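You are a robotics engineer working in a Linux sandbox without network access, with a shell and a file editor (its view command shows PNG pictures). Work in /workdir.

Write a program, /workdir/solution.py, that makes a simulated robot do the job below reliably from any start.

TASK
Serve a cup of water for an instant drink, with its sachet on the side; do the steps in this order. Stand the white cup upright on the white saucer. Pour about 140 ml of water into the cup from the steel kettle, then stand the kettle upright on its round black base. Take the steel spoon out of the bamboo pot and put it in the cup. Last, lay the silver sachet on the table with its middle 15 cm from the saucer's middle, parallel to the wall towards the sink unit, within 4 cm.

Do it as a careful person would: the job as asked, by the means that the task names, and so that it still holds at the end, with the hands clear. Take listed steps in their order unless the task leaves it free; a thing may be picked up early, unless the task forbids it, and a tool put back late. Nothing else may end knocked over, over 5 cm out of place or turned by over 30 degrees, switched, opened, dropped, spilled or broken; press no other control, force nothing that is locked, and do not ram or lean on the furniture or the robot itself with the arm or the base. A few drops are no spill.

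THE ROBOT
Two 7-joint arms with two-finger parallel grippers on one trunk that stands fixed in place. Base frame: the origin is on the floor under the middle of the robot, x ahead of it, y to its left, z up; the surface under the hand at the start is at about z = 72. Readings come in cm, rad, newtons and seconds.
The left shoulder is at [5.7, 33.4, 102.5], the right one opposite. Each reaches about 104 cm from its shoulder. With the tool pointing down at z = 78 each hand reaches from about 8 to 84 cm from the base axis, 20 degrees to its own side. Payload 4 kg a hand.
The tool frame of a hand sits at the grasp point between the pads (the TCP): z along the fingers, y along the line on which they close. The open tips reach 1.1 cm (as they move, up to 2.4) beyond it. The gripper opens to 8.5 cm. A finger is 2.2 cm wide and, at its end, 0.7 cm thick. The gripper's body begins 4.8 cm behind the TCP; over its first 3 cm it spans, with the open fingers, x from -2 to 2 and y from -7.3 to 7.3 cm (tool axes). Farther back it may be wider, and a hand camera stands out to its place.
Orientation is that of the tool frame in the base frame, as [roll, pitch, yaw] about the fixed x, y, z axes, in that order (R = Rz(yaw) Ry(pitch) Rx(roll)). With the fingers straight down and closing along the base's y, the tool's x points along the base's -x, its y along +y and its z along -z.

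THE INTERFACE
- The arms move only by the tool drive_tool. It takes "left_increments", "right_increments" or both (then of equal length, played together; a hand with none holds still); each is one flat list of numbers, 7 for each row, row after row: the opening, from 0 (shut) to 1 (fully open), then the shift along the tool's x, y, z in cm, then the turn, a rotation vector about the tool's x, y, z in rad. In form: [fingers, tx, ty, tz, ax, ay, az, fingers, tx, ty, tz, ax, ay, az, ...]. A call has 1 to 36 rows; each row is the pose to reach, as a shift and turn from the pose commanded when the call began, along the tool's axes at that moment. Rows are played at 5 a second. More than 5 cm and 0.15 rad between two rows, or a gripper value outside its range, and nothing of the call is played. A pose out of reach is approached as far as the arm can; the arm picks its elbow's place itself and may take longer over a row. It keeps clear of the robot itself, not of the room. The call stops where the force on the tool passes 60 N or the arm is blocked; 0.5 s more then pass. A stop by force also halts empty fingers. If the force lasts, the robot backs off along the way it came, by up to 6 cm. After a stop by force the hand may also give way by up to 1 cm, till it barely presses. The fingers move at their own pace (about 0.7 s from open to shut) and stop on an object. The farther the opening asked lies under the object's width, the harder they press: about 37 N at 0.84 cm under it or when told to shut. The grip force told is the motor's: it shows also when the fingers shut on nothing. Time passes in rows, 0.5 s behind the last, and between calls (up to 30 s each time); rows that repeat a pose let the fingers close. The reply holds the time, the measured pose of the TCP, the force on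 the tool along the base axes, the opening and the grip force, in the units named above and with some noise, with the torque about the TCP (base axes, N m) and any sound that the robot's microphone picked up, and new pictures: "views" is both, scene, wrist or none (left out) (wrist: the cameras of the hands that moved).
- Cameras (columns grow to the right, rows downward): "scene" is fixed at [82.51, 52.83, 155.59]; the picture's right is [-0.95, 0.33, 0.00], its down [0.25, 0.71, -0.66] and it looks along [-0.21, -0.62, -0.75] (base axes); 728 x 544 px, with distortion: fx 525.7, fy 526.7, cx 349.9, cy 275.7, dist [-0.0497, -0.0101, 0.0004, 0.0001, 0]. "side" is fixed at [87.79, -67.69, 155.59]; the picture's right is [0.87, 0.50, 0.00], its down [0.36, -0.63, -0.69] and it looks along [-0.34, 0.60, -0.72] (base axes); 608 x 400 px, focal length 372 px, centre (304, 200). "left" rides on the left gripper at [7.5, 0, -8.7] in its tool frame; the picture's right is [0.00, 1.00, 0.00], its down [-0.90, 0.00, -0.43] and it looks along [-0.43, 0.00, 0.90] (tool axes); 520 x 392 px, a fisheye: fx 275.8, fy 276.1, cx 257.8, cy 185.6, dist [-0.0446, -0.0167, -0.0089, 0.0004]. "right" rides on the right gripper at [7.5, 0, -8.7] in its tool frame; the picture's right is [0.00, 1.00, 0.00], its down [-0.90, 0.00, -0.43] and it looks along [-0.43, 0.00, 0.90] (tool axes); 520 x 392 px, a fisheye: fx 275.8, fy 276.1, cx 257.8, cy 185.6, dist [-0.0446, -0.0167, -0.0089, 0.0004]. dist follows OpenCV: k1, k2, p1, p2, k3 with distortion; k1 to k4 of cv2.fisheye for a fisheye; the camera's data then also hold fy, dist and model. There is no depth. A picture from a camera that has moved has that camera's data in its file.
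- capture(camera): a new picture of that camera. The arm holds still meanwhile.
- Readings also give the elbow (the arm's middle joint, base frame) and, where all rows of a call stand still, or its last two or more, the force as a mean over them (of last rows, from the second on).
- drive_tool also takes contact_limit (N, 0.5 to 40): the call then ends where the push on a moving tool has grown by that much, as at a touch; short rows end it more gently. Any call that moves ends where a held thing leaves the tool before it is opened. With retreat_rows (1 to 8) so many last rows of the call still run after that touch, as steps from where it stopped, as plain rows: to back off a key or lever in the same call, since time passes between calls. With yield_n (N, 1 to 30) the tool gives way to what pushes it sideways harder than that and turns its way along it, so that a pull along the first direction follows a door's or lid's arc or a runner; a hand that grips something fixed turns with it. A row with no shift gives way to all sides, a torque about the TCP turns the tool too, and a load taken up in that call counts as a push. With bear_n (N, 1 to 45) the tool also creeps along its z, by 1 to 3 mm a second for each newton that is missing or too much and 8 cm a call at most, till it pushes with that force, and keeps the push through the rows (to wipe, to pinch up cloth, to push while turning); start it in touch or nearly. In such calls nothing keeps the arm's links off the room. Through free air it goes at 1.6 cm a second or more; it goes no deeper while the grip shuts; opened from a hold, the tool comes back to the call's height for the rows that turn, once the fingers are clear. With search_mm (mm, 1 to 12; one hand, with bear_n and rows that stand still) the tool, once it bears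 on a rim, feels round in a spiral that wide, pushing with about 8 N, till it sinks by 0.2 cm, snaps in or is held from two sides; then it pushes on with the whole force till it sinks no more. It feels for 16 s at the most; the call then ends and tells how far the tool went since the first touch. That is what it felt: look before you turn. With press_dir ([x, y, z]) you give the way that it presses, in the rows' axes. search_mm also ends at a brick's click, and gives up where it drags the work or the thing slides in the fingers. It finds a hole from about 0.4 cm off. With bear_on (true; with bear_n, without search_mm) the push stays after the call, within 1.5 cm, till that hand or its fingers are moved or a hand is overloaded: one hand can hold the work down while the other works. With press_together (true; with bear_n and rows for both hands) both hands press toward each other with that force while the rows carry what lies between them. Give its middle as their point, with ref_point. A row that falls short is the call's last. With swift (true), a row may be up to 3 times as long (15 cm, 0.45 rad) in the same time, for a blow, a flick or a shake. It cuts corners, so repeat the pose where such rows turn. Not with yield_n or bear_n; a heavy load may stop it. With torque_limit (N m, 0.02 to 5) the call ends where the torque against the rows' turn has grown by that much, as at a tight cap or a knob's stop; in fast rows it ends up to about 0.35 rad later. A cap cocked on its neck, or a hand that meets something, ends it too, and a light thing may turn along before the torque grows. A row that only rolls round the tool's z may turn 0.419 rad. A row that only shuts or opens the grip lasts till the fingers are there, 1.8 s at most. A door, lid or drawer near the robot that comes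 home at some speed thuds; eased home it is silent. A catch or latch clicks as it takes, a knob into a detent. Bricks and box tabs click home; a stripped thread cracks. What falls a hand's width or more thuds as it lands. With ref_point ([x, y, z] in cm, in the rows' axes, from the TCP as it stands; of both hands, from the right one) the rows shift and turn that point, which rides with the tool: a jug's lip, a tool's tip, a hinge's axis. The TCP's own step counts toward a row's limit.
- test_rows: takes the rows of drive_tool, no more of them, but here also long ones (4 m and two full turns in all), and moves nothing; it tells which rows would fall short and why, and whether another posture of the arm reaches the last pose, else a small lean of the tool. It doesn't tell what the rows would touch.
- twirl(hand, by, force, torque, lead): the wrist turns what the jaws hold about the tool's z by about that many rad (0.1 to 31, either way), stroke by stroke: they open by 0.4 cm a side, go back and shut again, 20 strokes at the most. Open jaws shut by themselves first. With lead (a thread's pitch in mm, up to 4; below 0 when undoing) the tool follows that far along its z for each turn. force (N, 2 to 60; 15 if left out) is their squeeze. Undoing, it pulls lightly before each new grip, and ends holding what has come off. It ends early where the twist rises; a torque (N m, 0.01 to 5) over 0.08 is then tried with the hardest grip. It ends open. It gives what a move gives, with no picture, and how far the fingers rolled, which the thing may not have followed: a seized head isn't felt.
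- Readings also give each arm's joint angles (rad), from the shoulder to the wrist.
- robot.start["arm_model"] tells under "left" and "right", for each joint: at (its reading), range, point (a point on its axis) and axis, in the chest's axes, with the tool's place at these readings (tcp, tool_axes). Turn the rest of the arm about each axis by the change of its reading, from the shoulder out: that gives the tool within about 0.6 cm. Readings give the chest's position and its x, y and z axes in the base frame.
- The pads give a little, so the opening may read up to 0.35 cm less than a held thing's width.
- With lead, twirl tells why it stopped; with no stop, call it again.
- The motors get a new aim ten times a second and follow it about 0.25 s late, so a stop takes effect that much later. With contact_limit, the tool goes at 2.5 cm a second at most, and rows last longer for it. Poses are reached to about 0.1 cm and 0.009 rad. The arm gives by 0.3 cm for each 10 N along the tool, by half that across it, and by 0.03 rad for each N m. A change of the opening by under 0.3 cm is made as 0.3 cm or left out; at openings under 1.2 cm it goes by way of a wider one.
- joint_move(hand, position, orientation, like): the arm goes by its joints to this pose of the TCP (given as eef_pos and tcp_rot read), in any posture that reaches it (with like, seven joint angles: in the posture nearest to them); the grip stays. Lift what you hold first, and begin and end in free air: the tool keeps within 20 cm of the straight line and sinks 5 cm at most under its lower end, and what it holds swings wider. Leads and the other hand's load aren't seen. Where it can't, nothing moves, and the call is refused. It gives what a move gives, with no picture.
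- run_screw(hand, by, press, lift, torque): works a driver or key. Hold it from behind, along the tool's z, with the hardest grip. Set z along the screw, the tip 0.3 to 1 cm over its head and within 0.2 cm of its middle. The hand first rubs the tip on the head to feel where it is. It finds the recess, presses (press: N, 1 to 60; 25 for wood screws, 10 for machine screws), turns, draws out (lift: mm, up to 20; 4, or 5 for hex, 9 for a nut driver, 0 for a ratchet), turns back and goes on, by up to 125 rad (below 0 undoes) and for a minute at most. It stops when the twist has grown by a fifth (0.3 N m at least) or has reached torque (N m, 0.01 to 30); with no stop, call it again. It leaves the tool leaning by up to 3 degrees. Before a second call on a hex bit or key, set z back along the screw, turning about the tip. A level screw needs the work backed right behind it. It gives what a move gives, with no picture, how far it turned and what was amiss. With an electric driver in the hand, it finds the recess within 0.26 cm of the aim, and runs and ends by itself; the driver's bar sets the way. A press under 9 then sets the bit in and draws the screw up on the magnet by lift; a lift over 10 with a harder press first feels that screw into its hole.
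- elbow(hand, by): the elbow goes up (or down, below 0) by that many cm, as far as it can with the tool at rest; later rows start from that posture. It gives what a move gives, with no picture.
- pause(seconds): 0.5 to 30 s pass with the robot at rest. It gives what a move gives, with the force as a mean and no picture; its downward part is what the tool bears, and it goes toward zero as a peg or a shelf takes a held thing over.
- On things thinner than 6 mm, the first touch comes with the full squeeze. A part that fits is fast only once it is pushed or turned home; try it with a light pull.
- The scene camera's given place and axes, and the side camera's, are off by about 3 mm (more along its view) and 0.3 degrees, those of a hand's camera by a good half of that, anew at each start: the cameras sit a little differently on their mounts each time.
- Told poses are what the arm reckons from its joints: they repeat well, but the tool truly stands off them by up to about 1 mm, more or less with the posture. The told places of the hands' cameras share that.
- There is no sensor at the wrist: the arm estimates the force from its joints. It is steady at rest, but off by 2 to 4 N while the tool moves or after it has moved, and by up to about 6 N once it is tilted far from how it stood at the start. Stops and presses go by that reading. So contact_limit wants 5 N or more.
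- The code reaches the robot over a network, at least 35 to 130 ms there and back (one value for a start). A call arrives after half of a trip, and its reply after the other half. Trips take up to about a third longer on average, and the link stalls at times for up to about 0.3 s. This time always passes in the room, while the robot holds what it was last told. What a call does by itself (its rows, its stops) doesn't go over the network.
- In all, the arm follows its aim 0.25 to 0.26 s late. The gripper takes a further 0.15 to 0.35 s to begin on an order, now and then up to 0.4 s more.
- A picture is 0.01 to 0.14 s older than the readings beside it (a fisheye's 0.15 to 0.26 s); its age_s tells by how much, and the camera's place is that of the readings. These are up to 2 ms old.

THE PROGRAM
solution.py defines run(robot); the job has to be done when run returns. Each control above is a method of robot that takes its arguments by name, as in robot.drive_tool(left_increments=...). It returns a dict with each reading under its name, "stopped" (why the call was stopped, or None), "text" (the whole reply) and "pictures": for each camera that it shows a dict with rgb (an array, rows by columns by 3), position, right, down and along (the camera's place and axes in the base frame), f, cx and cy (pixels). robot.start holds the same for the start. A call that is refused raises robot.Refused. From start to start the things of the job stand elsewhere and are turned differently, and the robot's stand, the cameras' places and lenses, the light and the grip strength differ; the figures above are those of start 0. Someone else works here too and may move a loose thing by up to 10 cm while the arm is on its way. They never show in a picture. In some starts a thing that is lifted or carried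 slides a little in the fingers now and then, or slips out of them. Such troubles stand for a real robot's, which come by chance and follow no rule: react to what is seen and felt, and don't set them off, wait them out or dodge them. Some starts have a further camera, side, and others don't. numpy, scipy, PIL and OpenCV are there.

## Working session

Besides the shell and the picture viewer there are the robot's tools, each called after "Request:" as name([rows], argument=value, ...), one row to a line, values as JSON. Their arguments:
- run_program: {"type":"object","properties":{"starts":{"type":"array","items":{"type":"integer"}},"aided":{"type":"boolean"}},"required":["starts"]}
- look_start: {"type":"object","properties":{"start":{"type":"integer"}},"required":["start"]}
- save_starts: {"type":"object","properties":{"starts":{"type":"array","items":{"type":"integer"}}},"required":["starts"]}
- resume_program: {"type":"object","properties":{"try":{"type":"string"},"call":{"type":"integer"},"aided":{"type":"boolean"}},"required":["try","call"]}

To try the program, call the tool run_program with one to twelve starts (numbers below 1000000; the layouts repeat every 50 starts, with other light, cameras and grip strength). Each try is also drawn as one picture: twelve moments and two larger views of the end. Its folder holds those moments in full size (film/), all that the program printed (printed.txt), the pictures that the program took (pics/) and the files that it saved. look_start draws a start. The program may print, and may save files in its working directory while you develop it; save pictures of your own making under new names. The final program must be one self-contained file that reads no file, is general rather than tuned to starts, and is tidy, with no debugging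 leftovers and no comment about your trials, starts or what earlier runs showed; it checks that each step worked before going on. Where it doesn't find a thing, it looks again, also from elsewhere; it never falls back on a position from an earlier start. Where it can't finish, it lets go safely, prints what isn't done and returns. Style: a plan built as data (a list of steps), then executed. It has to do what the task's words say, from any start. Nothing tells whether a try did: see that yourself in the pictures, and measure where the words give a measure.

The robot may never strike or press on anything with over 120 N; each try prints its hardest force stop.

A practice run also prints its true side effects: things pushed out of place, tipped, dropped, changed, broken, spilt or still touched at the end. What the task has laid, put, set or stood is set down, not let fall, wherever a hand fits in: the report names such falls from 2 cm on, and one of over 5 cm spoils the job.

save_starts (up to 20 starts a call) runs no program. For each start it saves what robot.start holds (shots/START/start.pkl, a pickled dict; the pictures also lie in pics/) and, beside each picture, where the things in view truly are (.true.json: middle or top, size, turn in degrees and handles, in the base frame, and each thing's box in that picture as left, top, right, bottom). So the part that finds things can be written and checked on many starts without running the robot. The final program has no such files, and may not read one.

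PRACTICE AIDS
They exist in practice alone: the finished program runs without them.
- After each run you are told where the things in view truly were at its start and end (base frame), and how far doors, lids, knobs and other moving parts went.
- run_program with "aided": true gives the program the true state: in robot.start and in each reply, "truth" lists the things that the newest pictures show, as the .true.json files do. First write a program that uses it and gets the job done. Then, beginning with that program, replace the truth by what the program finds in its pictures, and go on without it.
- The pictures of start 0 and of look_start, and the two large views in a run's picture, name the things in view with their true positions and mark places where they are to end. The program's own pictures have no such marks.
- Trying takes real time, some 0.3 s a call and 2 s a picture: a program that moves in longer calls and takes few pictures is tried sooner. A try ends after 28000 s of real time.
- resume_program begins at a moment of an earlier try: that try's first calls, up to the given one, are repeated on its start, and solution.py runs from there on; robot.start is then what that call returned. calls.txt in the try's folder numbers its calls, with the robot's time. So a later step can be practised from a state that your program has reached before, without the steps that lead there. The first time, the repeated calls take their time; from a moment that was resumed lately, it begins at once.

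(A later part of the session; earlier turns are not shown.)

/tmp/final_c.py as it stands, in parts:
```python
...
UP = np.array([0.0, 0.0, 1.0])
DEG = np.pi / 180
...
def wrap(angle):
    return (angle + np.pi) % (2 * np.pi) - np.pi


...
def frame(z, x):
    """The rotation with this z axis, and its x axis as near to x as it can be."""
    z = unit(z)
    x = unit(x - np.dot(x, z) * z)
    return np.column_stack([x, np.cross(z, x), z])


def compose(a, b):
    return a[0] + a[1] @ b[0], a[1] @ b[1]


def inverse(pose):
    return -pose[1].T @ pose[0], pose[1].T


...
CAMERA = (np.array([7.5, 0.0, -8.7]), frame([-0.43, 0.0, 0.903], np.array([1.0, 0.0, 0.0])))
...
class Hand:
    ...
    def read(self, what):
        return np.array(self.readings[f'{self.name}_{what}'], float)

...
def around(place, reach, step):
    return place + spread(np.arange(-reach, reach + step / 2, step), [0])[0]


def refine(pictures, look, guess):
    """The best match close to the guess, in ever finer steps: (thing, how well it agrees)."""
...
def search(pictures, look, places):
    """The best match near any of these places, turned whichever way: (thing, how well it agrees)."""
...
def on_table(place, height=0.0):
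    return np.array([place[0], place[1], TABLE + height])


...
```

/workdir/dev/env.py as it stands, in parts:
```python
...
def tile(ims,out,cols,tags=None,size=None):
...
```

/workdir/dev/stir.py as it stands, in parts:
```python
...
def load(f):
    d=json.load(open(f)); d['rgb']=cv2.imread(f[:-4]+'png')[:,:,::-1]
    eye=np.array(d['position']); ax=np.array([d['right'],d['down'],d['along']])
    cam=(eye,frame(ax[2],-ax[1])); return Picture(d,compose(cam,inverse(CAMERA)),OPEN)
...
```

View /tmp/w.png

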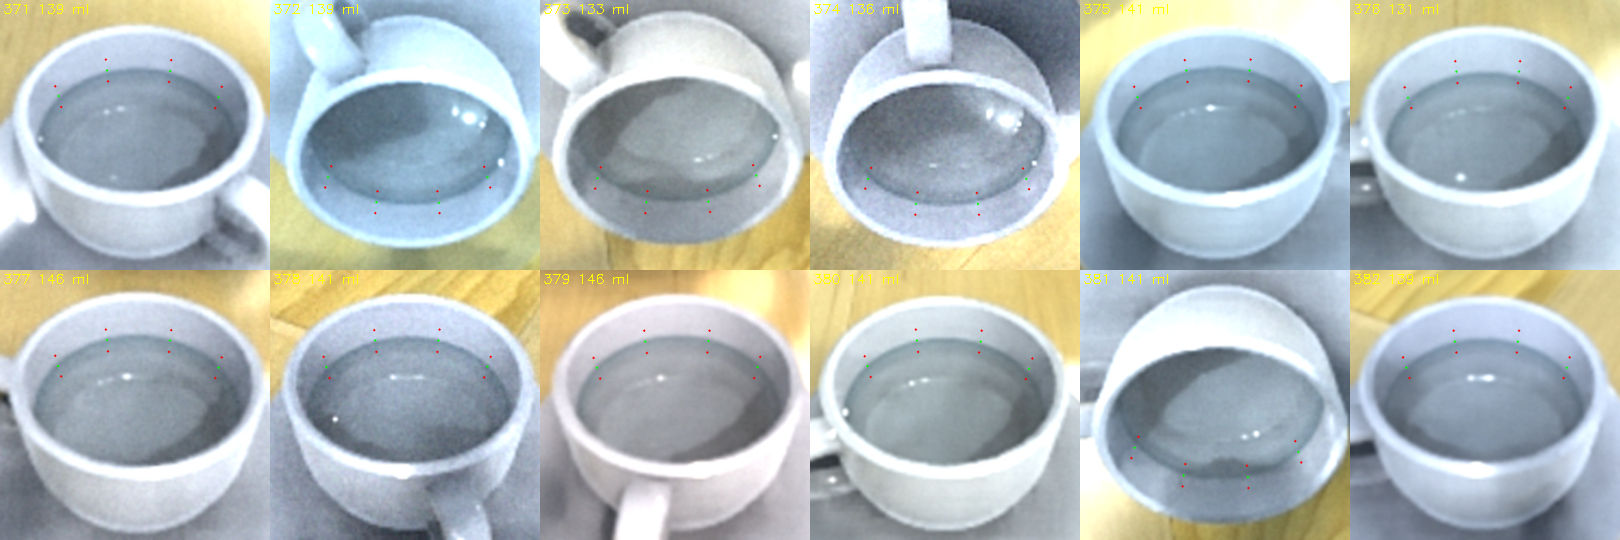

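View /tmp/v.png

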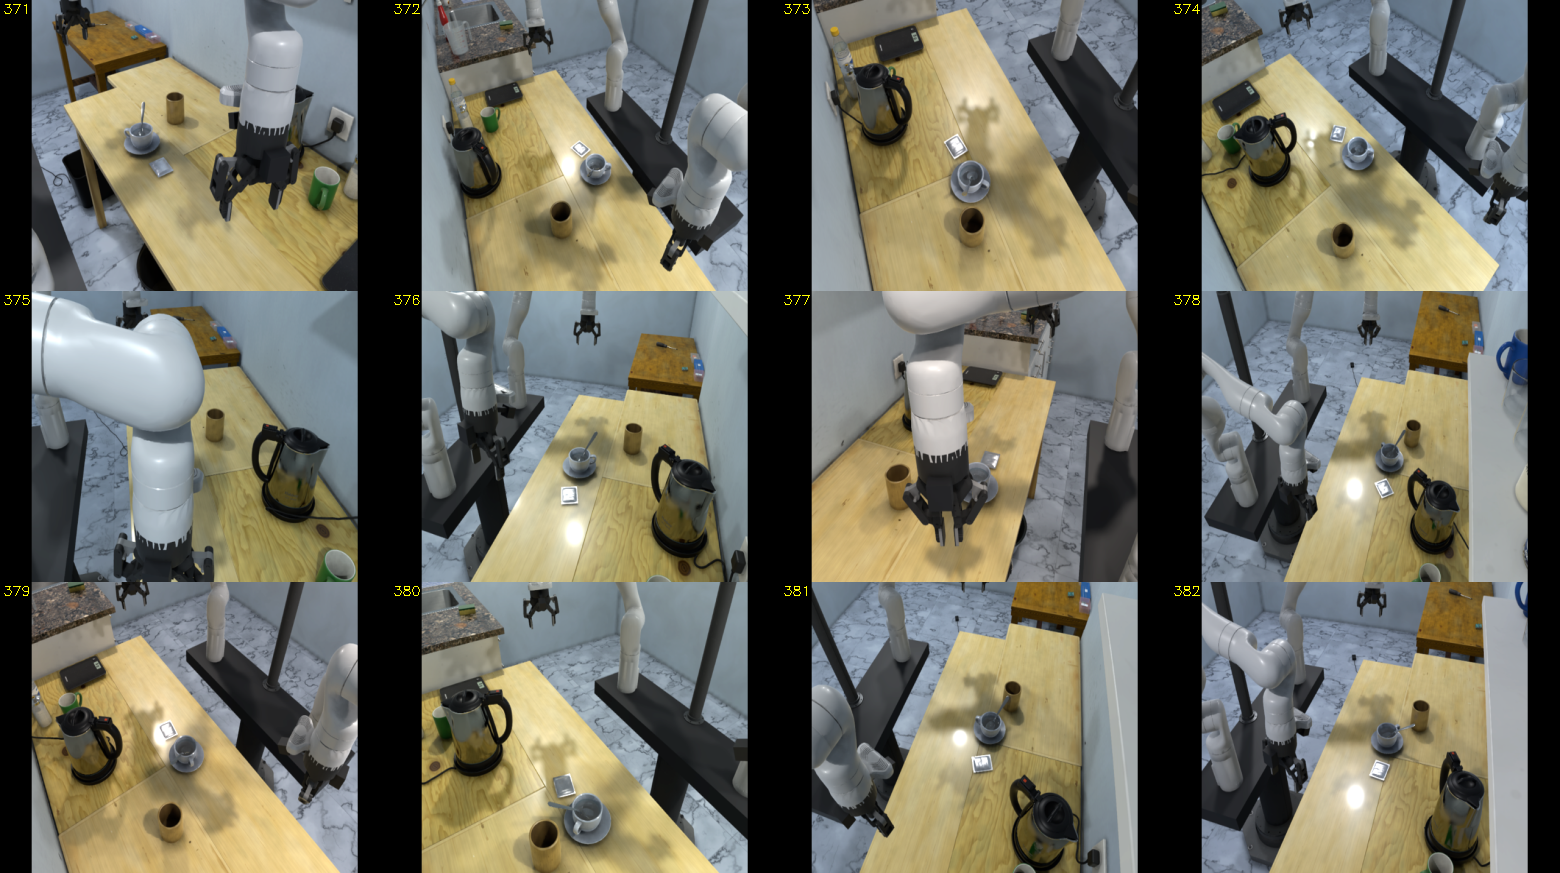

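Request:
run_program(starts=[383,384,385,386,387,388,389,390,391,392,393,394])

```text
start 383: the program ran to its end; ended at 436 s after 263 calls; force stops 0; side effects: none; picture: runs/058_start383/film.png
truly, at the start (base frame, cm): cup middle [66.2, 37.3, 75.0], turned 27.0 degrees; saucer middle [52.4, 8.3, 72.9], turned -90.0 degrees; electric kettle middle [50.4, -33.7, 82.9], turned -150.0 degrees; kettle base top [98.9, -16.6, 73.6], turned 179.0 degrees; spoon middle [73.7, 21.1, 79.9], turned 141.0 degrees; drink sachet middle [71.4, 3.1, 72.5], turned -167.0 degrees; pale worktable top top [72.7, -9.0, 72.0], turned -90.0 degrees; kettle lid middle [53.4, -32.0, 92.6], turned to -0.0 degrees (shut 0.0, open 78.0); kettle switch middle [44.2, -37.3, 93.7], turned to 0.0 degrees (shut 0.0, open 14.0); bamboo pot middle [75.0, 20.0, 77.0], turned -90.0 degrees
truly, at the end (base frame, cm): cup middle [53.8, 8.8, 75.5], turned 29.0 degrees; saucer middle [52.4, 8.3, 72.9], turned -90.0 degrees; electric kettle middle [96.7, -13.9, 84.5], turned 129.0 degrees; kettle base top [98.9, -16.6, 73.6], turned 179.0 degrees; spoon middle [54.1, 12.1, 78.1], turned -111.0 degrees; drink sachet middle [51.5, -6.1, 72.5], turned -122.0 degrees; pale worktable top top [72.7, -9.0, 72.0], turned -90.0 degrees
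truly, parts that move: kettle lid turns from 0 (shut) to 78 (open) degrees: -0 at the start, -0 to -0 on the way, -0 at the end; kettle switch turns from 0 (shut) to 14 (open) degrees: 0 at the start, 0 to 0 on the way, 0 at the end
The cup is served.

start 384: the program ran to its end; ended at 455 s after 279 calls; force stops 0; side effects: none; picture: runs/058_start384/film.png
truly, at the start (base frame, cm): cup middle [48.0, 20.0, 75.0], turned -85.0 degrees; saucer middle [52.9, 4.3, 72.9], turned -90.0 degrees; electric kettle middle [49.4, -30.4, 82.9], turned 57.0 degrees; kettle base top [98.5, -21.7, 73.6], turned 179.0 degrees; spoon middle [73.7, 16.1, 79.9], turned 142.0 degrees; drink sachet middle [81.7, -16.6, 72.5], turned 138.0 degrees; pale worktable top top [72.7, -14.0, 72.0], turned -90.0 degrees; kettle switch middle [53.2, -24.4, 93.7], turned to 0.0 degrees (shut 0.0, open 14.0); kettle lid middle [47.5, -33.3, 92.6], turned to -0.0 degrees (shut 0.0, open 78.0); bamboo pot middle [75.0, 15.0, 77.0], turned -90.0 degrees
truly, at the end (base frame, cm): cup middle [53.1, 3.1, 75.5], turned -84.0 degrees; saucer middle [52.9, 4.3, 72.9], turned -90.0 degrees; electric kettle middle [96.2, -19.3, 84.5], turned 128.0 degrees; kettle base top [98.5, -21.7, 73.6], turned 179.0 degrees; spoon middle [55.5, 8.1, 78.2], turned -131.0 degrees; drink sachet middle [52.8, -11.4, 72.5], turned 3.0 degrees; pale worktable top top [72.7, -14.0, 72.0], turned -90.0 degrees
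truly, parts that move: kettle switch turns from 0 (shut) to 14 (open) degrees: 0 at the start, 0 to 0 on the way, 0 at the end; kettle lid turns from 0 (shut) to 78 (open) degrees: -0 at the start, -0 to -0 on the way, -0 at the end
The cup is served.

start 385: the program ran to its end; ended at 481 s after 302 calls; force stops 0; side effects: none; picture: runs/058_start385/film.png
truly, at the start (base frame, cm): cup middle [57.4, 43.3, 75.0], turned 87.0 degrees; saucer middle [55.1, 19.1, 72.9], turned -90.0 degrees; electric kettle middle [49.8, -31.4, 82.9], turned 50.0 degrees; kettle base top [95.9, -17.1, 73.6], turned -118.0 degrees; spoon middle [73.7, 21.1, 79.9], turned 142.0 degrees; drink sachet middle [74.1, -3.8, 72.5], turned -12.0 degrees; pale worktable top top [72.7, -9.0, 72.0], turned -90.0 degrees; kettle switch middle [54.3, -25.9, 93.7], turned to 0.0 degrees (shut 0.0, open 14.0); kettle lid middle [47.5, -34.1, 92.6], turned to -0.0 degrees (shut 0.0, open 78.0); bamboo pot middle [75.0, 20.0, 77.0], turned -90.0 degrees
truly, at the end (base frame, cm): cup middle [55.2, 20.7, 75.5], turned 90.0 degrees; saucer middle [55.1, 19.1, 72.9], turned -90.0 degrees; electric kettle middle [93.4, -15.0, 84.5], turned 138.0 degrees; kettle base top [95.9, -17.1, 73.6], turned -118.0 degrees; spoon middle [59.4, 20.3, 78.1], turned -169.0 degrees; drink sachet middle [55.7, 3.7, 72.5], turned 33.0 degrees; pale worktable top top [72.7, -9.0, 72.0], turned -90.0 degrees
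truly, parts that move: kettle switch turns from 0 (shut) to 14 (open) degrees: 0 at the start, 0 to 0 on the way, 0 at the end; kettle lid turns from 0 (shut) to 78 (open) degrees: -0 at the start, -0 to -0 on the way, -0 at the end
Trouble while trying to put the spoon in the cup: the left fingers closed to 0.0 cm.
The cup is served.

start 386: the program ran to its end; ended at 423 s after 275 calls; force stops 0; side effects: none; picture: runs/058_start386/film.png
truly, at the start (base frame, cm): cup middle [60.9, 40.5, 75.0], turned 113.0 degrees; saucer middle [63.5, 6.1, 72.9], turned -90.0 degrees; electric kettle middle [50.3, -31.7, 82.9], turned 173.0 degrees; kettle base top [87.3, -22.9, 73.6], turned -166.0 degrees; spoon middle [73.7, 21.1, 79.9], turned 142.0 degrees; drink sachet middle [87.4, 11.1, 72.5], turned 81.0 degrees; pale worktable top top [72.7, -9.0, 72.0], turned -90.0 degrees; kettle switch middle [43.2, -30.9, 93.7], turned to 0.0 degrees (shut 0.0, open 14.0); kettle lid middle [53.7, -32.1, 92.6], turned to -0.0 degrees (shut 0.0, open 78.0); bamboo pot middle [75.0, 20.0, 77.0], turned -90.0 degrees
truly, at the end (base frame, cm): cup middle [63.2, 7.2, 75.5], turned 112.0 degrees; saucer middle [63.5, 6.1, 72.9], turned -90.0 degrees; electric kettle middle [84.3, -22.1, 84.5], turned 159.0 degrees; kettle base top [87.3, -23.0, 73.6], turned -166.0 degrees; spoon middle [65.2, 10.0, 78.1], turned -110.0 degrees; drink sachet middle [64.3, -9.2, 72.5], turned 81.0 degrees; pale worktable top top [72.7, -9.0, 72.0], turned -90.0 degrees
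truly, parts that move: kettle switch turns from 0 (shut) to 14 (open) degrees: 0 at the start, 0 to 0 on the way, 0 at the end; kettle lid turns from 0 (shut) to 78 (open) degrees: -0 at the start, -0 to -0 on the way, -0 at the end
The cup is served.

start 387: the program ran to its end; ended at 458 s after 295 calls; force stops 0; side effects: none; picture: runs/058_start387/film.png
truly, at the start (base frame, cm): cup middle [43.8, 30.7, 75.0], turned -83.0 degrees; saucer middle [53.3, 7.9, 72.9], turned -90.0 degrees; electric kettle middle [45.9, -21.9, 82.9], turned 9.0 degrees; kettle base top [93.8, -31.9, 73.6], turned -51.0 degrees; spoon middle [73.7, 21.1, 79.9], turned 142.0 degrees; drink sachet middle [68.3, -17.3, 72.5], turned -73.0 degrees; pale worktable top top [72.7, -9.0, 72.0], turned -90.0 degrees; kettle lid middle [42.4, -22.4, 92.6], turned to -0.0 degrees (shut 0.0, open 78.0); kettle switch middle [53.0, -20.8, 93.7], turned to 0.0 degrees (shut 0.0, open 14.0); bamboo pot middle [75.0, 20.0, 77.0], turned -90.0 degrees
truly, at the end (base frame, cm): cup middle [53.6, 6.5, 75.5], turned -83.0 degrees; saucer middle [53.3, 7.9, 72.9], turned -90.0 degrees; electric kettle middle [91.4, -29.8, 84.5], turned 138.0 degrees; kettle base top [93.8, -31.9, 73.6], turned -51.0 degrees; spoon middle [57.4, 9.4, 78.1], turned -160.0 degrees; drink sachet middle [53.2, -6.3, 72.5], turned -163.0 degrees; pale worktable top top [72.7, -9.0, 72.0], turned -90.0 degrees
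truly, parts that move: kettle lid turns from 0 (shut) to 78 (open) degrees: -0 at the start, -0 to -0 on the way, -0 at the end; kettle switch turns from 0 (shut) to 14 (open) degrees: 0 at the start, 0 to 0 on the way, 0 at the end
Trouble while trying to put the spoon in the cup: the left fingers closed to 0.0 cm.
The cup is served.

start 388: the program ran to its end; ended at 540 s after 327 calls; force stops 0; side effects: none; picture: runs/058_start388/film.png
truly, at the start (base frame, cm): cup middle [63.8, 35.2, 75.0], turned 23.0 degrees; saucer middle [52.5, 5.5, 72.9], turned -90.0 degrees; electric kettle middle [48.2, -28.2, 82.9], turned 128.0 degrees; kettle base top [100.9, -22.7, 73.6], turned -6.0 degrees; spoon middle [73.7, 21.1, 79.9], turned 142.0 degrees; drink sachet middle [86.1, 0.4, 72.5], turned -60.0 degrees; pale worktable top top [72.7, -9.0, 72.0], turned -90.0 degrees; kettle switch middle [43.8, -22.6, 93.7], turned to 0.0 degrees (shut 0.0, open 14.0); kettle lid middle [50.4, -31.0, 92.6], turned to -0.0 degrees (shut 0.0, open 78.0); bamboo pot middle [75.0, 20.0, 77.0], turned -90.0 degrees
truly, at the end (base frame, cm): cup middle [53.8, 6.2, 75.5], turned 25.0 degrees; saucer middle [52.6, 5.5, 72.9], turned -89.0 degrees; electric kettle middle [99.5, -20.0, 84.5], turned 123.0 degrees; kettle base top [101.1, -22.7, 73.6], turned -5.0 degrees; spoon middle [53.9, 9.7, 78.1], turned -110.0 degrees; drink sachet middle [52.8, -9.8, 72.5], turned 30.0 degrees; pale worktable top top [72.7, -9.0, 72.0], turned -90.0 degrees
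truly, parts that move: kettle switch turns from 0 (shut) to 14 (open) degrees: 0 at the start, 0 to 0 on the way, 0 at the end; kettle lid turns from 0 (shut) to 78 (open) degrees: -0 at the start, -0 to -0 on the way, -0 at the end; kitchen scale tare button slides from 0 (shut) to 2 (open) mm: -0 at the start, -0 to -0 on the way, -0 at the end
Trouble while trying to stand the cup on the saucer: the saucer seems to have moved.
Trouble while trying to put the spoon in the cup: left hand: stopped in row 5 (left hand): the held thing left the tool; the commanded pose is now the measured one.
The cup is served.

start 389: the program ran to its end; ended at 443 s after 287 calls; force stops 0; side effects: none; picture: runs/058_start389/film.png
truly, at the start (base frame, cm): cup middle [39.2, 22.5, 75.0], turned -148.0 degrees; saucer middle [43.8, -3.5, 72.9], turned -90.0 degrees; electric kettle middle [43.2, -30.3, 82.9], turned 92.0 degrees; kettle base top [78.8, -36.9, 73.6], turned 8.0 degrees; spoon middle [58.7, 16.1, 79.9], turned 142.0 degrees; drink sachet middle [58.6, -17.8, 72.5], turned -33.0 degrees; pale worktable top top [57.7, -14.0, 72.0], turned -90.0 degrees; kettle switch middle [43.0, -23.2, 93.7], turned to 0.0 degrees (shut 0.0, open 14.0); kettle lid middle [43.3, -33.9, 92.6], turned to -0.0 degrees (shut 0.0, open 78.0); tear strip middle [60.8, -14.4, 72.5], turned -33.0 degrees; bamboo pot middle [60.0, 15.0, 77.0], turned -90.0 degrees
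truly, at the end (base frame, cm): cup middle [42.8, -4.3, 75.5], turned -151.0 degrees; saucer middle [43.8, -3.5, 72.9], turned -90.0 degrees; electric kettle middle [75.9, -35.1, 84.5], turned 148.0 degrees; kettle base top [78.8, -36.9, 73.6], turned 8.0 degrees; spoon middle [46.7, -0.4, 78.1], turned -129.0 degrees; drink sachet middle [44.1, -19.1, 72.5], turned 12.0 degrees; pale worktable top top [57.7, -14.0, 72.0], turned -90.0 degrees; kettle switch middle [69.8, -31.3, 95.3], turned to 0.0 degrees (shut 0.0, open 14.0); kettle lid middle [78.9, -37.0, 94.2], turned to -0.0 degrees (shut 0.0, open 78.0); mug middle [73.0, -52.0, 76.7], turned -150.0 degrees; kitchen scale middle [62.0, -75.0, 72.9], turned -90.0 degrees
truly, parts that move: kettle switch turns from 0 (shut) to 14 (open) degrees: 0 at the start, 0 to 0 on the way, 0 at the end; kettle lid turns from 0 (shut) to 78 (open) degrees: -0 at the start, -0 to -0 on the way, -0 at the end; kitchen scale tare button slides from 0 (shut) to 2 (open) mm: -0 at the start, -0 to -0 on the way, -0 at the end
Trouble while trying to put the spoon in the cup: the left fingers closed to 0.0 cm.
The cup is served.

start 390: the program ran to its end; ended at 766 s after 450 calls; force stops 0; side effects: none; picture: runs/058_start390/film.png
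truly, at the start (base frame, cm): cup middle [60.2, 39.4, 75.0], turned 166.0 degrees; saucer middle [51.2, 6.5, 72.9], turned -90.0 degrees; electric kettle middle [52.9, -19.1, 82.9], turned -59.0 degrees; kettle base top [87.7, -25.2, 73.6], turned -17.0 degrees; spoon middle [73.7, 21.1, 79.9], turned 142.0 degrees; drink sachet middle [92.0, -14.2, 73.4], turned 173.0 degrees; pale worktable top top [72.7, -9.0, 72.0], turned -90.0 degrees; kettle lid middle [51.1, -16.1, 92.6], turned to -0.0 degrees (shut 0.0, open 78.0); kettle switch middle [56.5, -25.3, 93.7], turned to 0.0 degrees (shut 0.0, open 14.0); bamboo pot middle [75.0, 20.0, 77.0], turned -90.0 degrees
truly, at the end (base frame, cm): cup middle [49.9, 6.7, 75.5], turned 167.0 degrees; saucer middle [51.2, 6.5, 72.9], turned -90.0 degrees; electric kettle middle [85.2, -23.1, 84.5], turned 138.0 degrees; kettle base top [87.7, -25.2, 73.6], turned -17.0 degrees; spoon middle [53.4, 10.1, 78.1], turned -122.0 degrees; drink sachet middle [50.9, -8.1, 72.5], turned -137.0 degrees; pale worktable top top [72.7, -9.0, 72.0], turned -90.0 degrees
truly, parts that move: kettle lid turns from 0 (shut) to 78 (open) degrees: -0 at the start, -0 to -0 on the way, -0 at the end; kettle switch turns from 0 (shut) to 14 (open) degrees: 0 at the start, 0 to 0 on the way, 0 at the end; kitchen scale tare button slides from 0 (shut) to 2 (open) mm: -0 at the start, -0 to -0 on the way, -0 at the end
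Trouble while trying to put the spoon in the cup: left hand: stopped in row 12 (left hand): the held thing left the tool; the commanded pose is now the measured one.
Trouble while trying to put the spoon in the cup: the left fingers closed to 0.2 cm.
The cup is served.

start 391: the program ran to its end; ended at 474 s after 284 calls; force stops 0; side effects: none; picture: runs/058_start391/film.png
truly, at the start (base frame, cm): cup middle [51.7, 24.3, 75.0], turned 109.0 degrees; saucer middle [58.3, -4.4, 72.9], turned -90.0 degrees; electric kettle middle [47.5, -29.6, 82.9], turned -40.0 degrees; kettle base top [93.8, -36.9, 73.6], turned -18.0 degrees; spoon middle [73.7, 16.1, 79.9], turned 142.0 degrees; drink sachet middle [86.7, -20.5, 72.5], turned 32.0 degrees; pale worktable top top [72.7, -14.0, 72.0], turned -90.0 degrees; kettle lid middle [44.8, -27.3, 92.6], turned to -0.0 degrees (shut 0.0, open 78.0); kettle switch middle [53.0, -34.2, 93.7], turned to 0.0 degrees (shut 0.0, open 14.0)
truly, at the end (base frame, cm): cup middle [58.0, -3.0, 75.5], turned 112.0 degrees; saucer middle [58.3, -4.4, 72.9], turned -90.0 degrees; electric kettle middle [91.2, -35.0, 84.5], turned 137.0 degrees; kettle base top [93.8, -37.0, 73.6], turned -17.0 degrees; spoon middle [60.2, -0.3, 78.1], turned -115.0 degrees; drink sachet middle [58.2, -20.0, 72.5], turned -14.0 degrees; pale worktable top top [72.7, -14.0, 72.0], turned -90.0 degrees
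truly, parts that move: kettle lid turns from 0 (shut) to 78 (open) degrees: -0 at the start, -0 to -0 on the way, -0 at the end; kettle switch turns from 0 (shut) to 14 (open) degrees: 0 at the start, 0 to 0 on the way, 0 at the end; kitchen scale tare button slides from 0 (shut) to 2 (open) mm: -0 at the start, -0 to -0 on the way, -0 at the end
The cup is served.

start 392: the program ran to its end; ended at 482 s after 289 calls; force stops 0; side effects: none; picture: runs/058_start392/film.png
truly, at the start (base frame, cm): cup middle [42.6, 10.0, 75.0], turned 142.0 degrees; saucer middle [58.6, 8.5, 72.9], turned -90.0 degrees; electric kettle middle [56.9, -36.1, 82.9], turned -117.0 degrees; kettle base top [87.0, -13.6, 73.6], turned -67.0 degrees; spoon middle [73.7, 26.1, 79.9], turned 142.0 degrees; drink sachet middle [84.6, 8.4, 72.5], turned -95.0 degrees; pale worktable top top [72.7, -4.0, 72.0], turned -90.0 degrees; kettle lid middle [58.5, -33.0, 92.6], turned to -0.0 degrees (shut 0.0, open 78.0); kettle switch middle [53.7, -42.5, 93.7], turned to 0.0 degrees (shut 0.0, open 14.0); bamboo pot middle [75.0, 25.0, 77.0], turned -90.0 degrees
truly, at the end (base frame, cm): cup middle [57.7, 9.2, 75.5], turned 144.0 degrees; saucer middle [58.6, 8.5, 72.9], turned -90.0 degrees; electric kettle middle [83.9, -12.6, 84.5], turned 158.0 degrees; kettle base top [87.0, -13.6, 73.6], turned -67.0 degrees; spoon middle [62.2, 11.0, 78.1], turned -139.0 degrees; drink sachet middle [58.8, -6.5, 72.5], turned 175.0 degrees; pale worktable top top [72.7, -4.0, 72.0], turned -90.0 degrees; kitchen scale tare button middle [68.4, -70.5, 73.9], slid to -0.0 (shut 0.0, open 0.2)
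truly, parts that move: kettle lid turns from 0 (shut) to 78 (open) degrees: -0 at the start, -0 to -0 on the way, -0 at the end; kettle switch turns from 0 (shut) to 14 (open) degrees: 0 at the start, 0 to 0 on the way, 0 at the end; kitchen scale tare button slides from 0 (shut) to 2 (open) mm: -0 at the start, -0 to -0 on the way, -0 at the end
The cup is served.

start 393: the program ran to its end; ended at 528 s after 314 calls; force stops 0; side effects: none; picture: runs/058_start393/film.png
truly, at the start (base frame, cm): cup middle [38.4, 44.3, 75.0], turned 27.0 degrees; saucer middle [37.8, 21.2, 72.9], turned -90.0 degrees; electric kettle middle [40.1, -31.9, 82.9], turned 122.0 degrees; kettle base top [87.1, -12.5, 73.6], turned -92.0 degrees; spoon middle [68.7, 21.1, 79.9], turned 142.0 degrees; drink sachet middle [68.4, -15.3, 72.5], turned -124.0 degrees; pale worktable top top [67.7, -9.0, 72.0], turned -90.0 degrees; kettle switch middle [36.3, -25.9, 93.7], turned to 0.0 degrees (shut 0.0, open 14.0); kettle lid middle [41.9, -34.9, 92.6], turned to -0.0 degrees (shut 0.0, open 78.0); bamboo pot middle [70.0, 20.0, 77.0], turned -90.0 degrees
truly, at the end (base frame, cm): cup middle [38.9, 21.8, 75.5], turned 25.0 degrees; saucer middle [37.8, 21.2, 72.9], turned -90.0 degrees; electric kettle middle [84.7, -10.6, 84.5], turned 139.0 degrees; kettle base top [87.1, -12.5, 73.6], turned -92.0 degrees; spoon middle [39.3, 25.2, 78.1], turned -111.0 degrees; drink sachet middle [37.3, 5.4, 72.5], turned -33.0 degrees; pale worktable top top [67.7, -9.0, 72.0], turned -90.0 degrees; kitchen scale tare button middle [63.4, -75.5, 73.9], slid to -0.0 (shut 0.0, open 0.2)
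truly, parts that move: kettle switch turns from 0 (shut) to 14 (open) degrees: 0 at the start, 0 to 0 on the way, 0 at the end; kettle lid turns from 0 (shut) to 78 (open) degrees: -0 at the start, -0 to -0 on the way, -0 at the end; kitchen scale tare button slides from 0 (shut) to 2 (open) mm: -0 at the start, -0 to -0 on the way, -0 at the end
Trouble while trying to put the spoon in the cup: the left fingers closed to 0.0 cm.
The cup is served.

start 394: the program ran to its end; ended at 455 s after 297 calls; force stops 0; side effects: none; picture: runs/058_start394/film.png
truly, at the start (base frame, cm): cup middle [58.7, 40.4, 75.0], turned 35.0 degrees; saucer middle [46.5, 6.2, 72.9], turned -90.0 degrees; electric kettle middle [58.2, -38.5, 82.9], turned -139.0 degrees; kettle base top [97.6, -12.9, 73.6], turned 119.0 degrees; spoon middle [73.7, 21.1, 79.9], turned 141.0 degrees; drink sachet middle [85.4, 12.8, 72.5], turned -47.0 degrees; pale worktable top top [72.7, -9.0, 72.0], turned -90.0 degrees; kettle lid middle [60.9, -36.2, 92.6], turned to -0.0 degrees (shut 0.0, open 78.0); kettle switch middle [52.9, -43.2, 93.7], turned to 0.0 degrees (shut 0.0, open 14.0)
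truly, at the end (base frame, cm): cup middle [47.5, 6.7, 75.5], turned 36.0 degrees; saucer middle [46.5, 6.2, 72.9], turned -90.0 degrees; electric kettle middle [95.1, -10.9, 85.4], turned 135.0 degrees; kettle base top [97.6, -13.0, 73.6], turned 119.0 degrees; spoon middle [50.7, 5.8, 78.1], turned 176.0 degrees; drink sachet middle [46.0, -9.4, 72.5], turned -47.0 degrees; pale worktable top top [72.7, -9.0, 72.0], turned -90.0 degrees
truly, parts that move: kettle lid turns from 0 (shut) to 78 (open) degrees: -0 at the start, -0 to -0 on the way, -0 at the end; kettle switch turns from 0 (shut) to 14 (open) degrees: 0 at the start, 0 to 0 on the way, 0 at the end; kitchen scale tare button slides from 0 (shut) to 2 (open) mm: -0 at the start, -0 to -0 on the way, -0 at the end
Trouble while trying to stand the cup on the saucer: the cup seems to have moved.
The cup is served.
```

```bash
cd /workdir; export OMP_NUM_THREADS=1; python3 dev/water.py 058; cp /tmp/v.png /tmp/w.png; cat > dev/miss.py <<'E'
"""confirm pictures before each handle pinch, with the spoon's fit: python3 dev/miss.py RUN_startS ..."""
import sys; A=sys.argv[1:]; sys.argv=sys.argv[:1]
exec(open('/workdir/dev/stir.py').read())
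ims=[];tags=[]
for a in A:
    fs=sorted(glob.glob(f'/workdir/runs/{a}/pics/*_left.json'))
    for i,f in enumerate(fs):
        if int(f.split('/')[-1][:3])<150: continue
        p=load(f); cam=(p.eye,frame(p.axes[2],-p.axes[1])); tool=compose(cam,inverse(CAMERA))
        if not(80.5<tool[0][2]<82.5 and tool[1][2,2]<-0.99): continue
        pb=load(fs[i-1]); th,sc=search([pb],'spoon',around(on_table(tool[0]),8,1)); t2,s2=refine([p],'spoon',th)
        loc=lambda t:compose(inverse(tool),(t.place+0.5*UP,np.eye(3)))[0][:2]
        print(a[4:],f.split('/')[-1][:3],'tool',tool[0],'before',loc(th),'%.2f'%sc,'confirm',loc(t2),'%.2f'%s2,'turn %.1f'%(wrap(t2.heading-th.heading)/DEG))
        ims.append(p.rgb[40:330,130:390]*1.3); tags.append(a[9:]+':'+f.split('/')[-1][:3])
tile(ims,'/tmp/v.png',7,tags,(208,232))
E
python3 dev/miss.py 057_start376 058_start385 058_start387 058_start389 058_start390 058_start393
```

```text
['383 136 ml', '384 146 ml', '385 141 ml', '386 144 ml', '387 139 ml', '388 136 ml', '389 139 ml', '390 139 ml', '391 139 ml', '392 144 ml', '393 136 ml', '394 139 ml']
start376 286 tool [58.   33.11 81.34] before [-2.53  0.07] 0.93 confirm [-2.66 -0.3 ] 0.80 turn -1.1
start376 319 tool [66.17 38.65 81.36] before [-2.5  -0.04] 0.98 confirm [-2.47 -0.07] 0.88 turn -1.6
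start385 279 tool [62.73 38.45 81.39] before [-2.52 -0.09] 0.94 confirm [-2.34 -0.09] 0.81 turn -0.7
start385 311 tool [60.26 47.11 81.42] before [-2.48  0.01] 0.82 confirm [-2.37  0.12] 0.83 turn 0.0
start387 269 tool [63.21 38.2  81.42] before [-2.62 -0.05] 0.96 confirm [-2.24 -0.15] 0.81 turn -0.7
start387 300 tool [65.93 29.96 81.41] before [-2.62 -0.09] 0.66 confirm [-2.22 -0.16] 0.86 turn -0.7
start389 263 tool [48.31 33.28 81.28] before [-2.24 -0.1 ] 0.92 confirm [-1.91 -0.11] 0.86 turn 0.0
start389 295 tool [51.87 38.95 81.38] before [-2.52 -0.08] 0.86 confirm [-2.07 -0.19] 0.85 turn -1.1
start390 466 tool [68.96 25.16 81.39] before [2.62 0.  ] 0.72 confirm [ 2.44 -0.05] 0.64 turn -0.1
start393 290 tool [58.03 33.14 81.26] before [-2.47  0.09] 0.93 confirm [-2.8  -0.06] 0.77 turn -1.6
start393 321 tool [57.65 38.28 81.46] before [-2.71  0.03] 0.90 confirm [-2.67 -0.16] 0.77 turn 0.0
```

View /tmp/v.png

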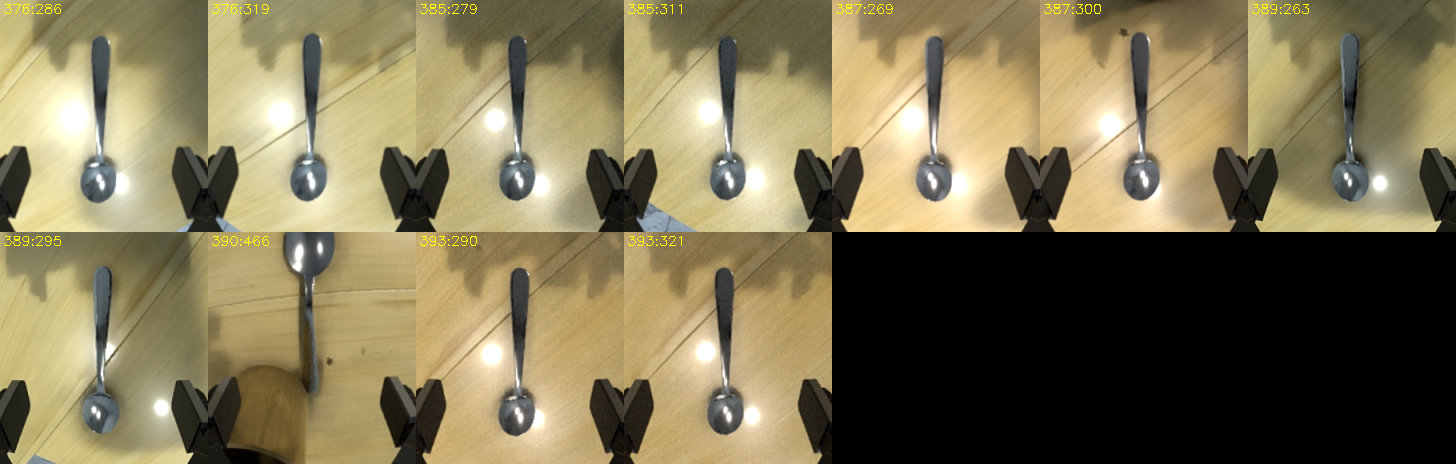

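View /tmp/w.png

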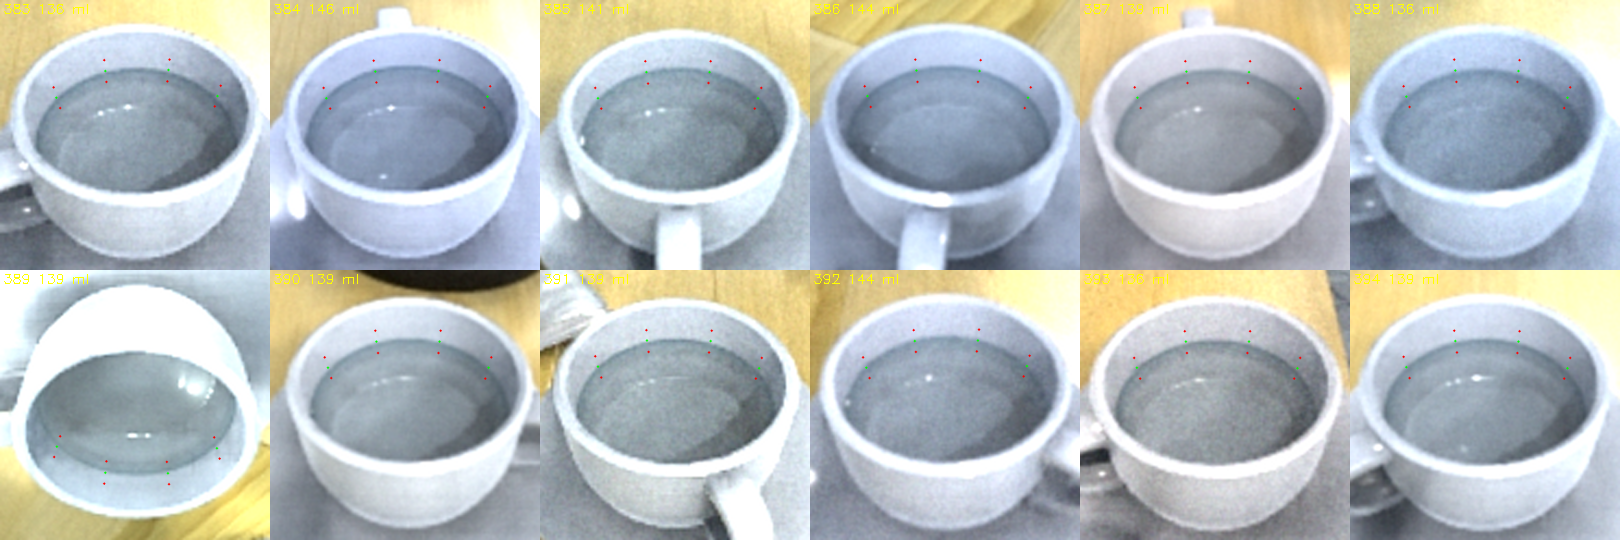

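```bash
cd /workdir; export OMP_NUM_THREADS=1; python3 - <<'E'
import sys; sys.argv=sys.argv[:1]
exec(open('/workdir/dev/stir.py').read())
fs=[f for f in sorted(glob.glob('/workdir/runs/058_start390/pics/*.json')) if int(f.split('/')[-1][:3])>270]
print(len(fs))
fs=fs[:48]
tile([cv2.imread(f[:-4]+'png')[:,:,::-1]*1.2 for f in fs],'/tmp/v.png',7,[f.split('/')[-1][:5] for f in fs],(260,196))
E
```

```text
59
```

View /tmp/v.png

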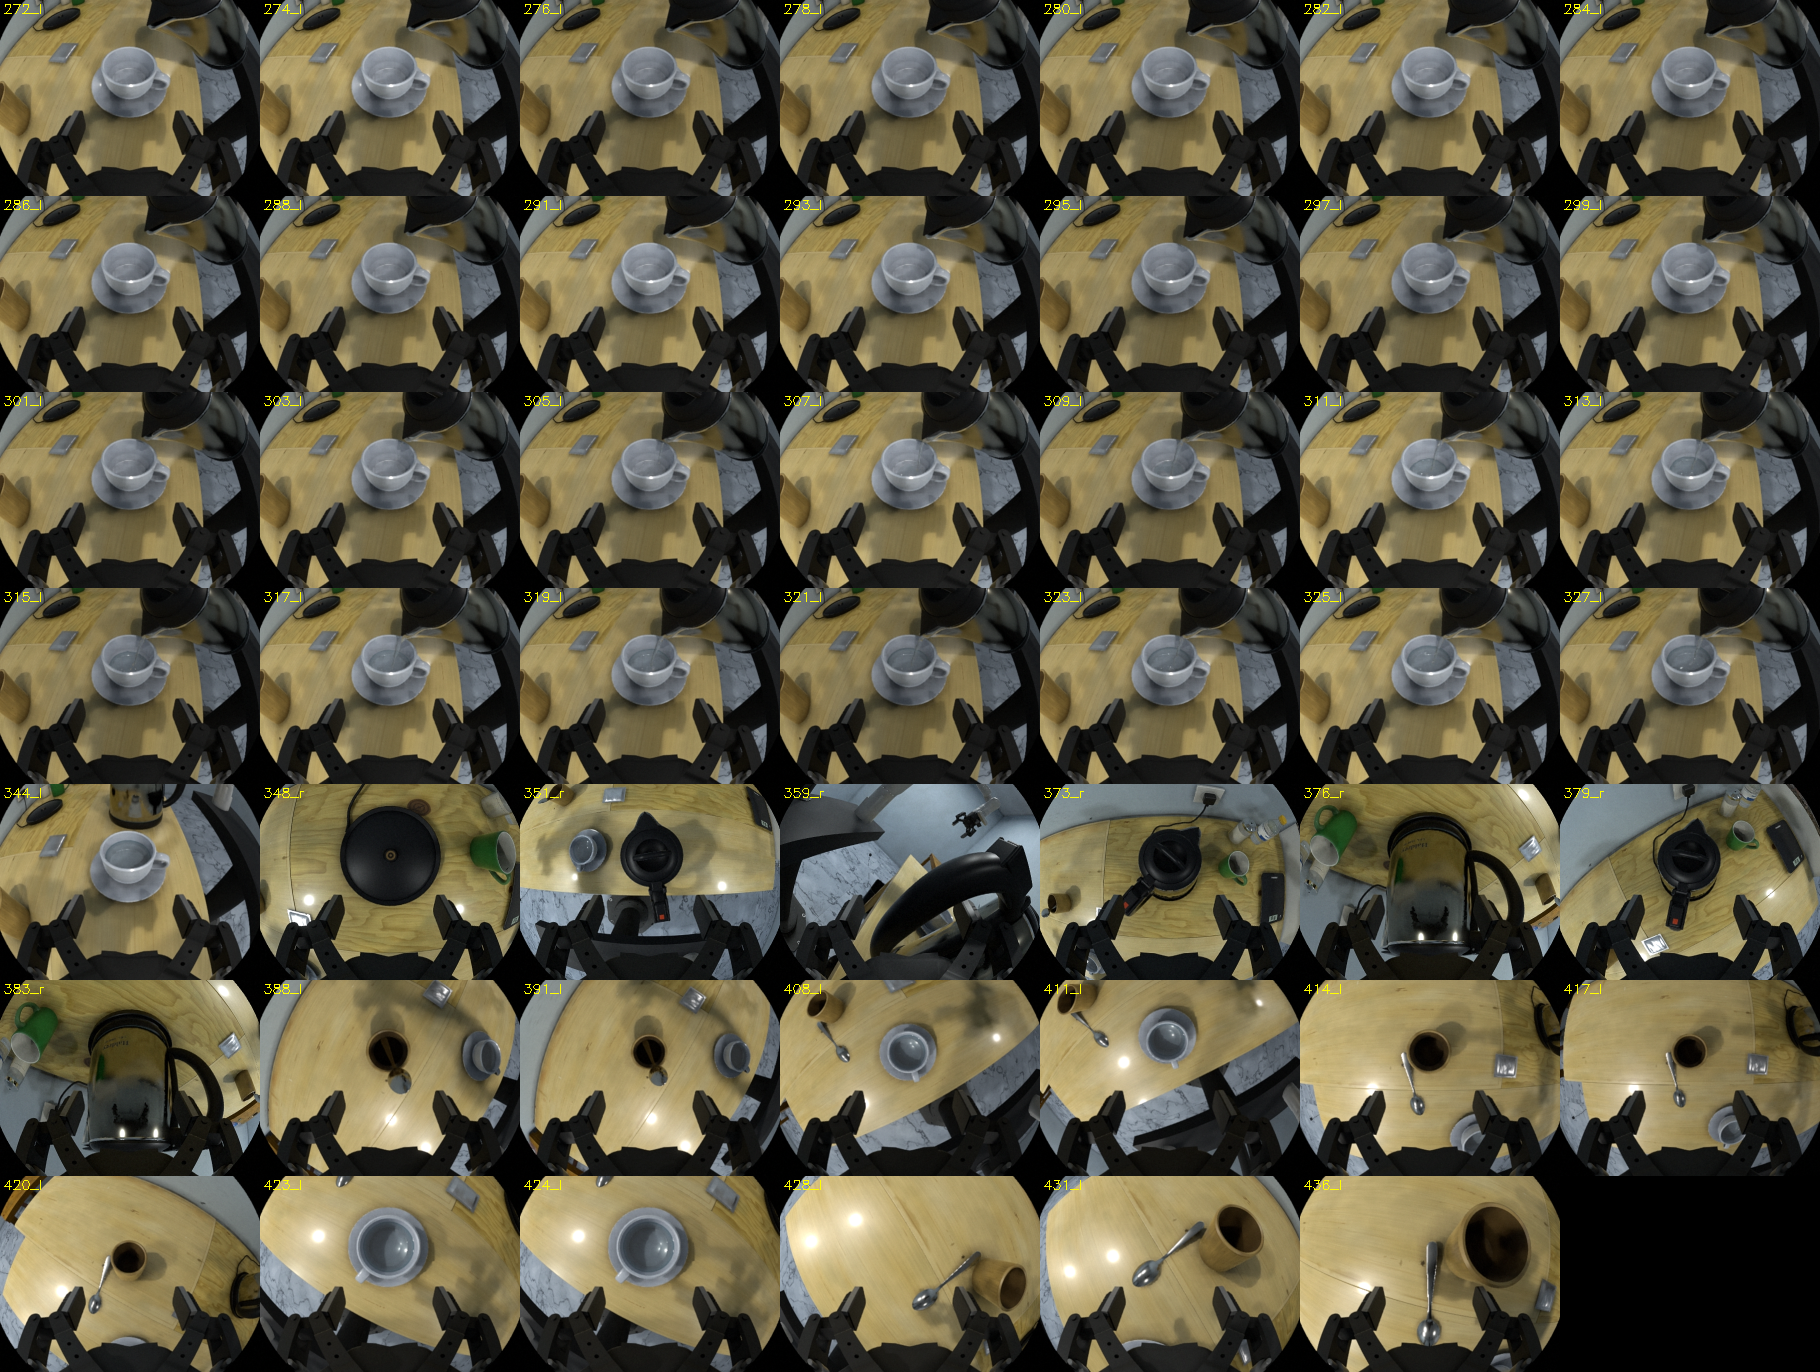

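```bash
cd /workdir; export OMP_NUM_THREADS=1; python3 - <<'E'
import sys; sys.argv=sys.argv[:1]
exec(open('/workdir/dev/stir.py').read())
fs=[f for f in sorted(glob.glob('/workdir/runs/058_start390/pics/*.json')) if 35<int(f.split('/')[-1][:3])<240]
print(len(fs))
fs=fs[:28]
tile([cv2.imread(f[:-4]+'png')[:,:,::-1]*1.2 for f in fs],'/tmp/v.png',7,[f.split('/')[-1][:5] for f in fs],(260,196))
E
for r in runs/0[45]*_start*40 runs/0[45]*_start*90; do echo $r $(tail -1 $r/calls.txt); done
```

```text
37
runs/050_start340 413 692.7 s joint_move
runs/058_start390 450 766.5 s drive_tool
```

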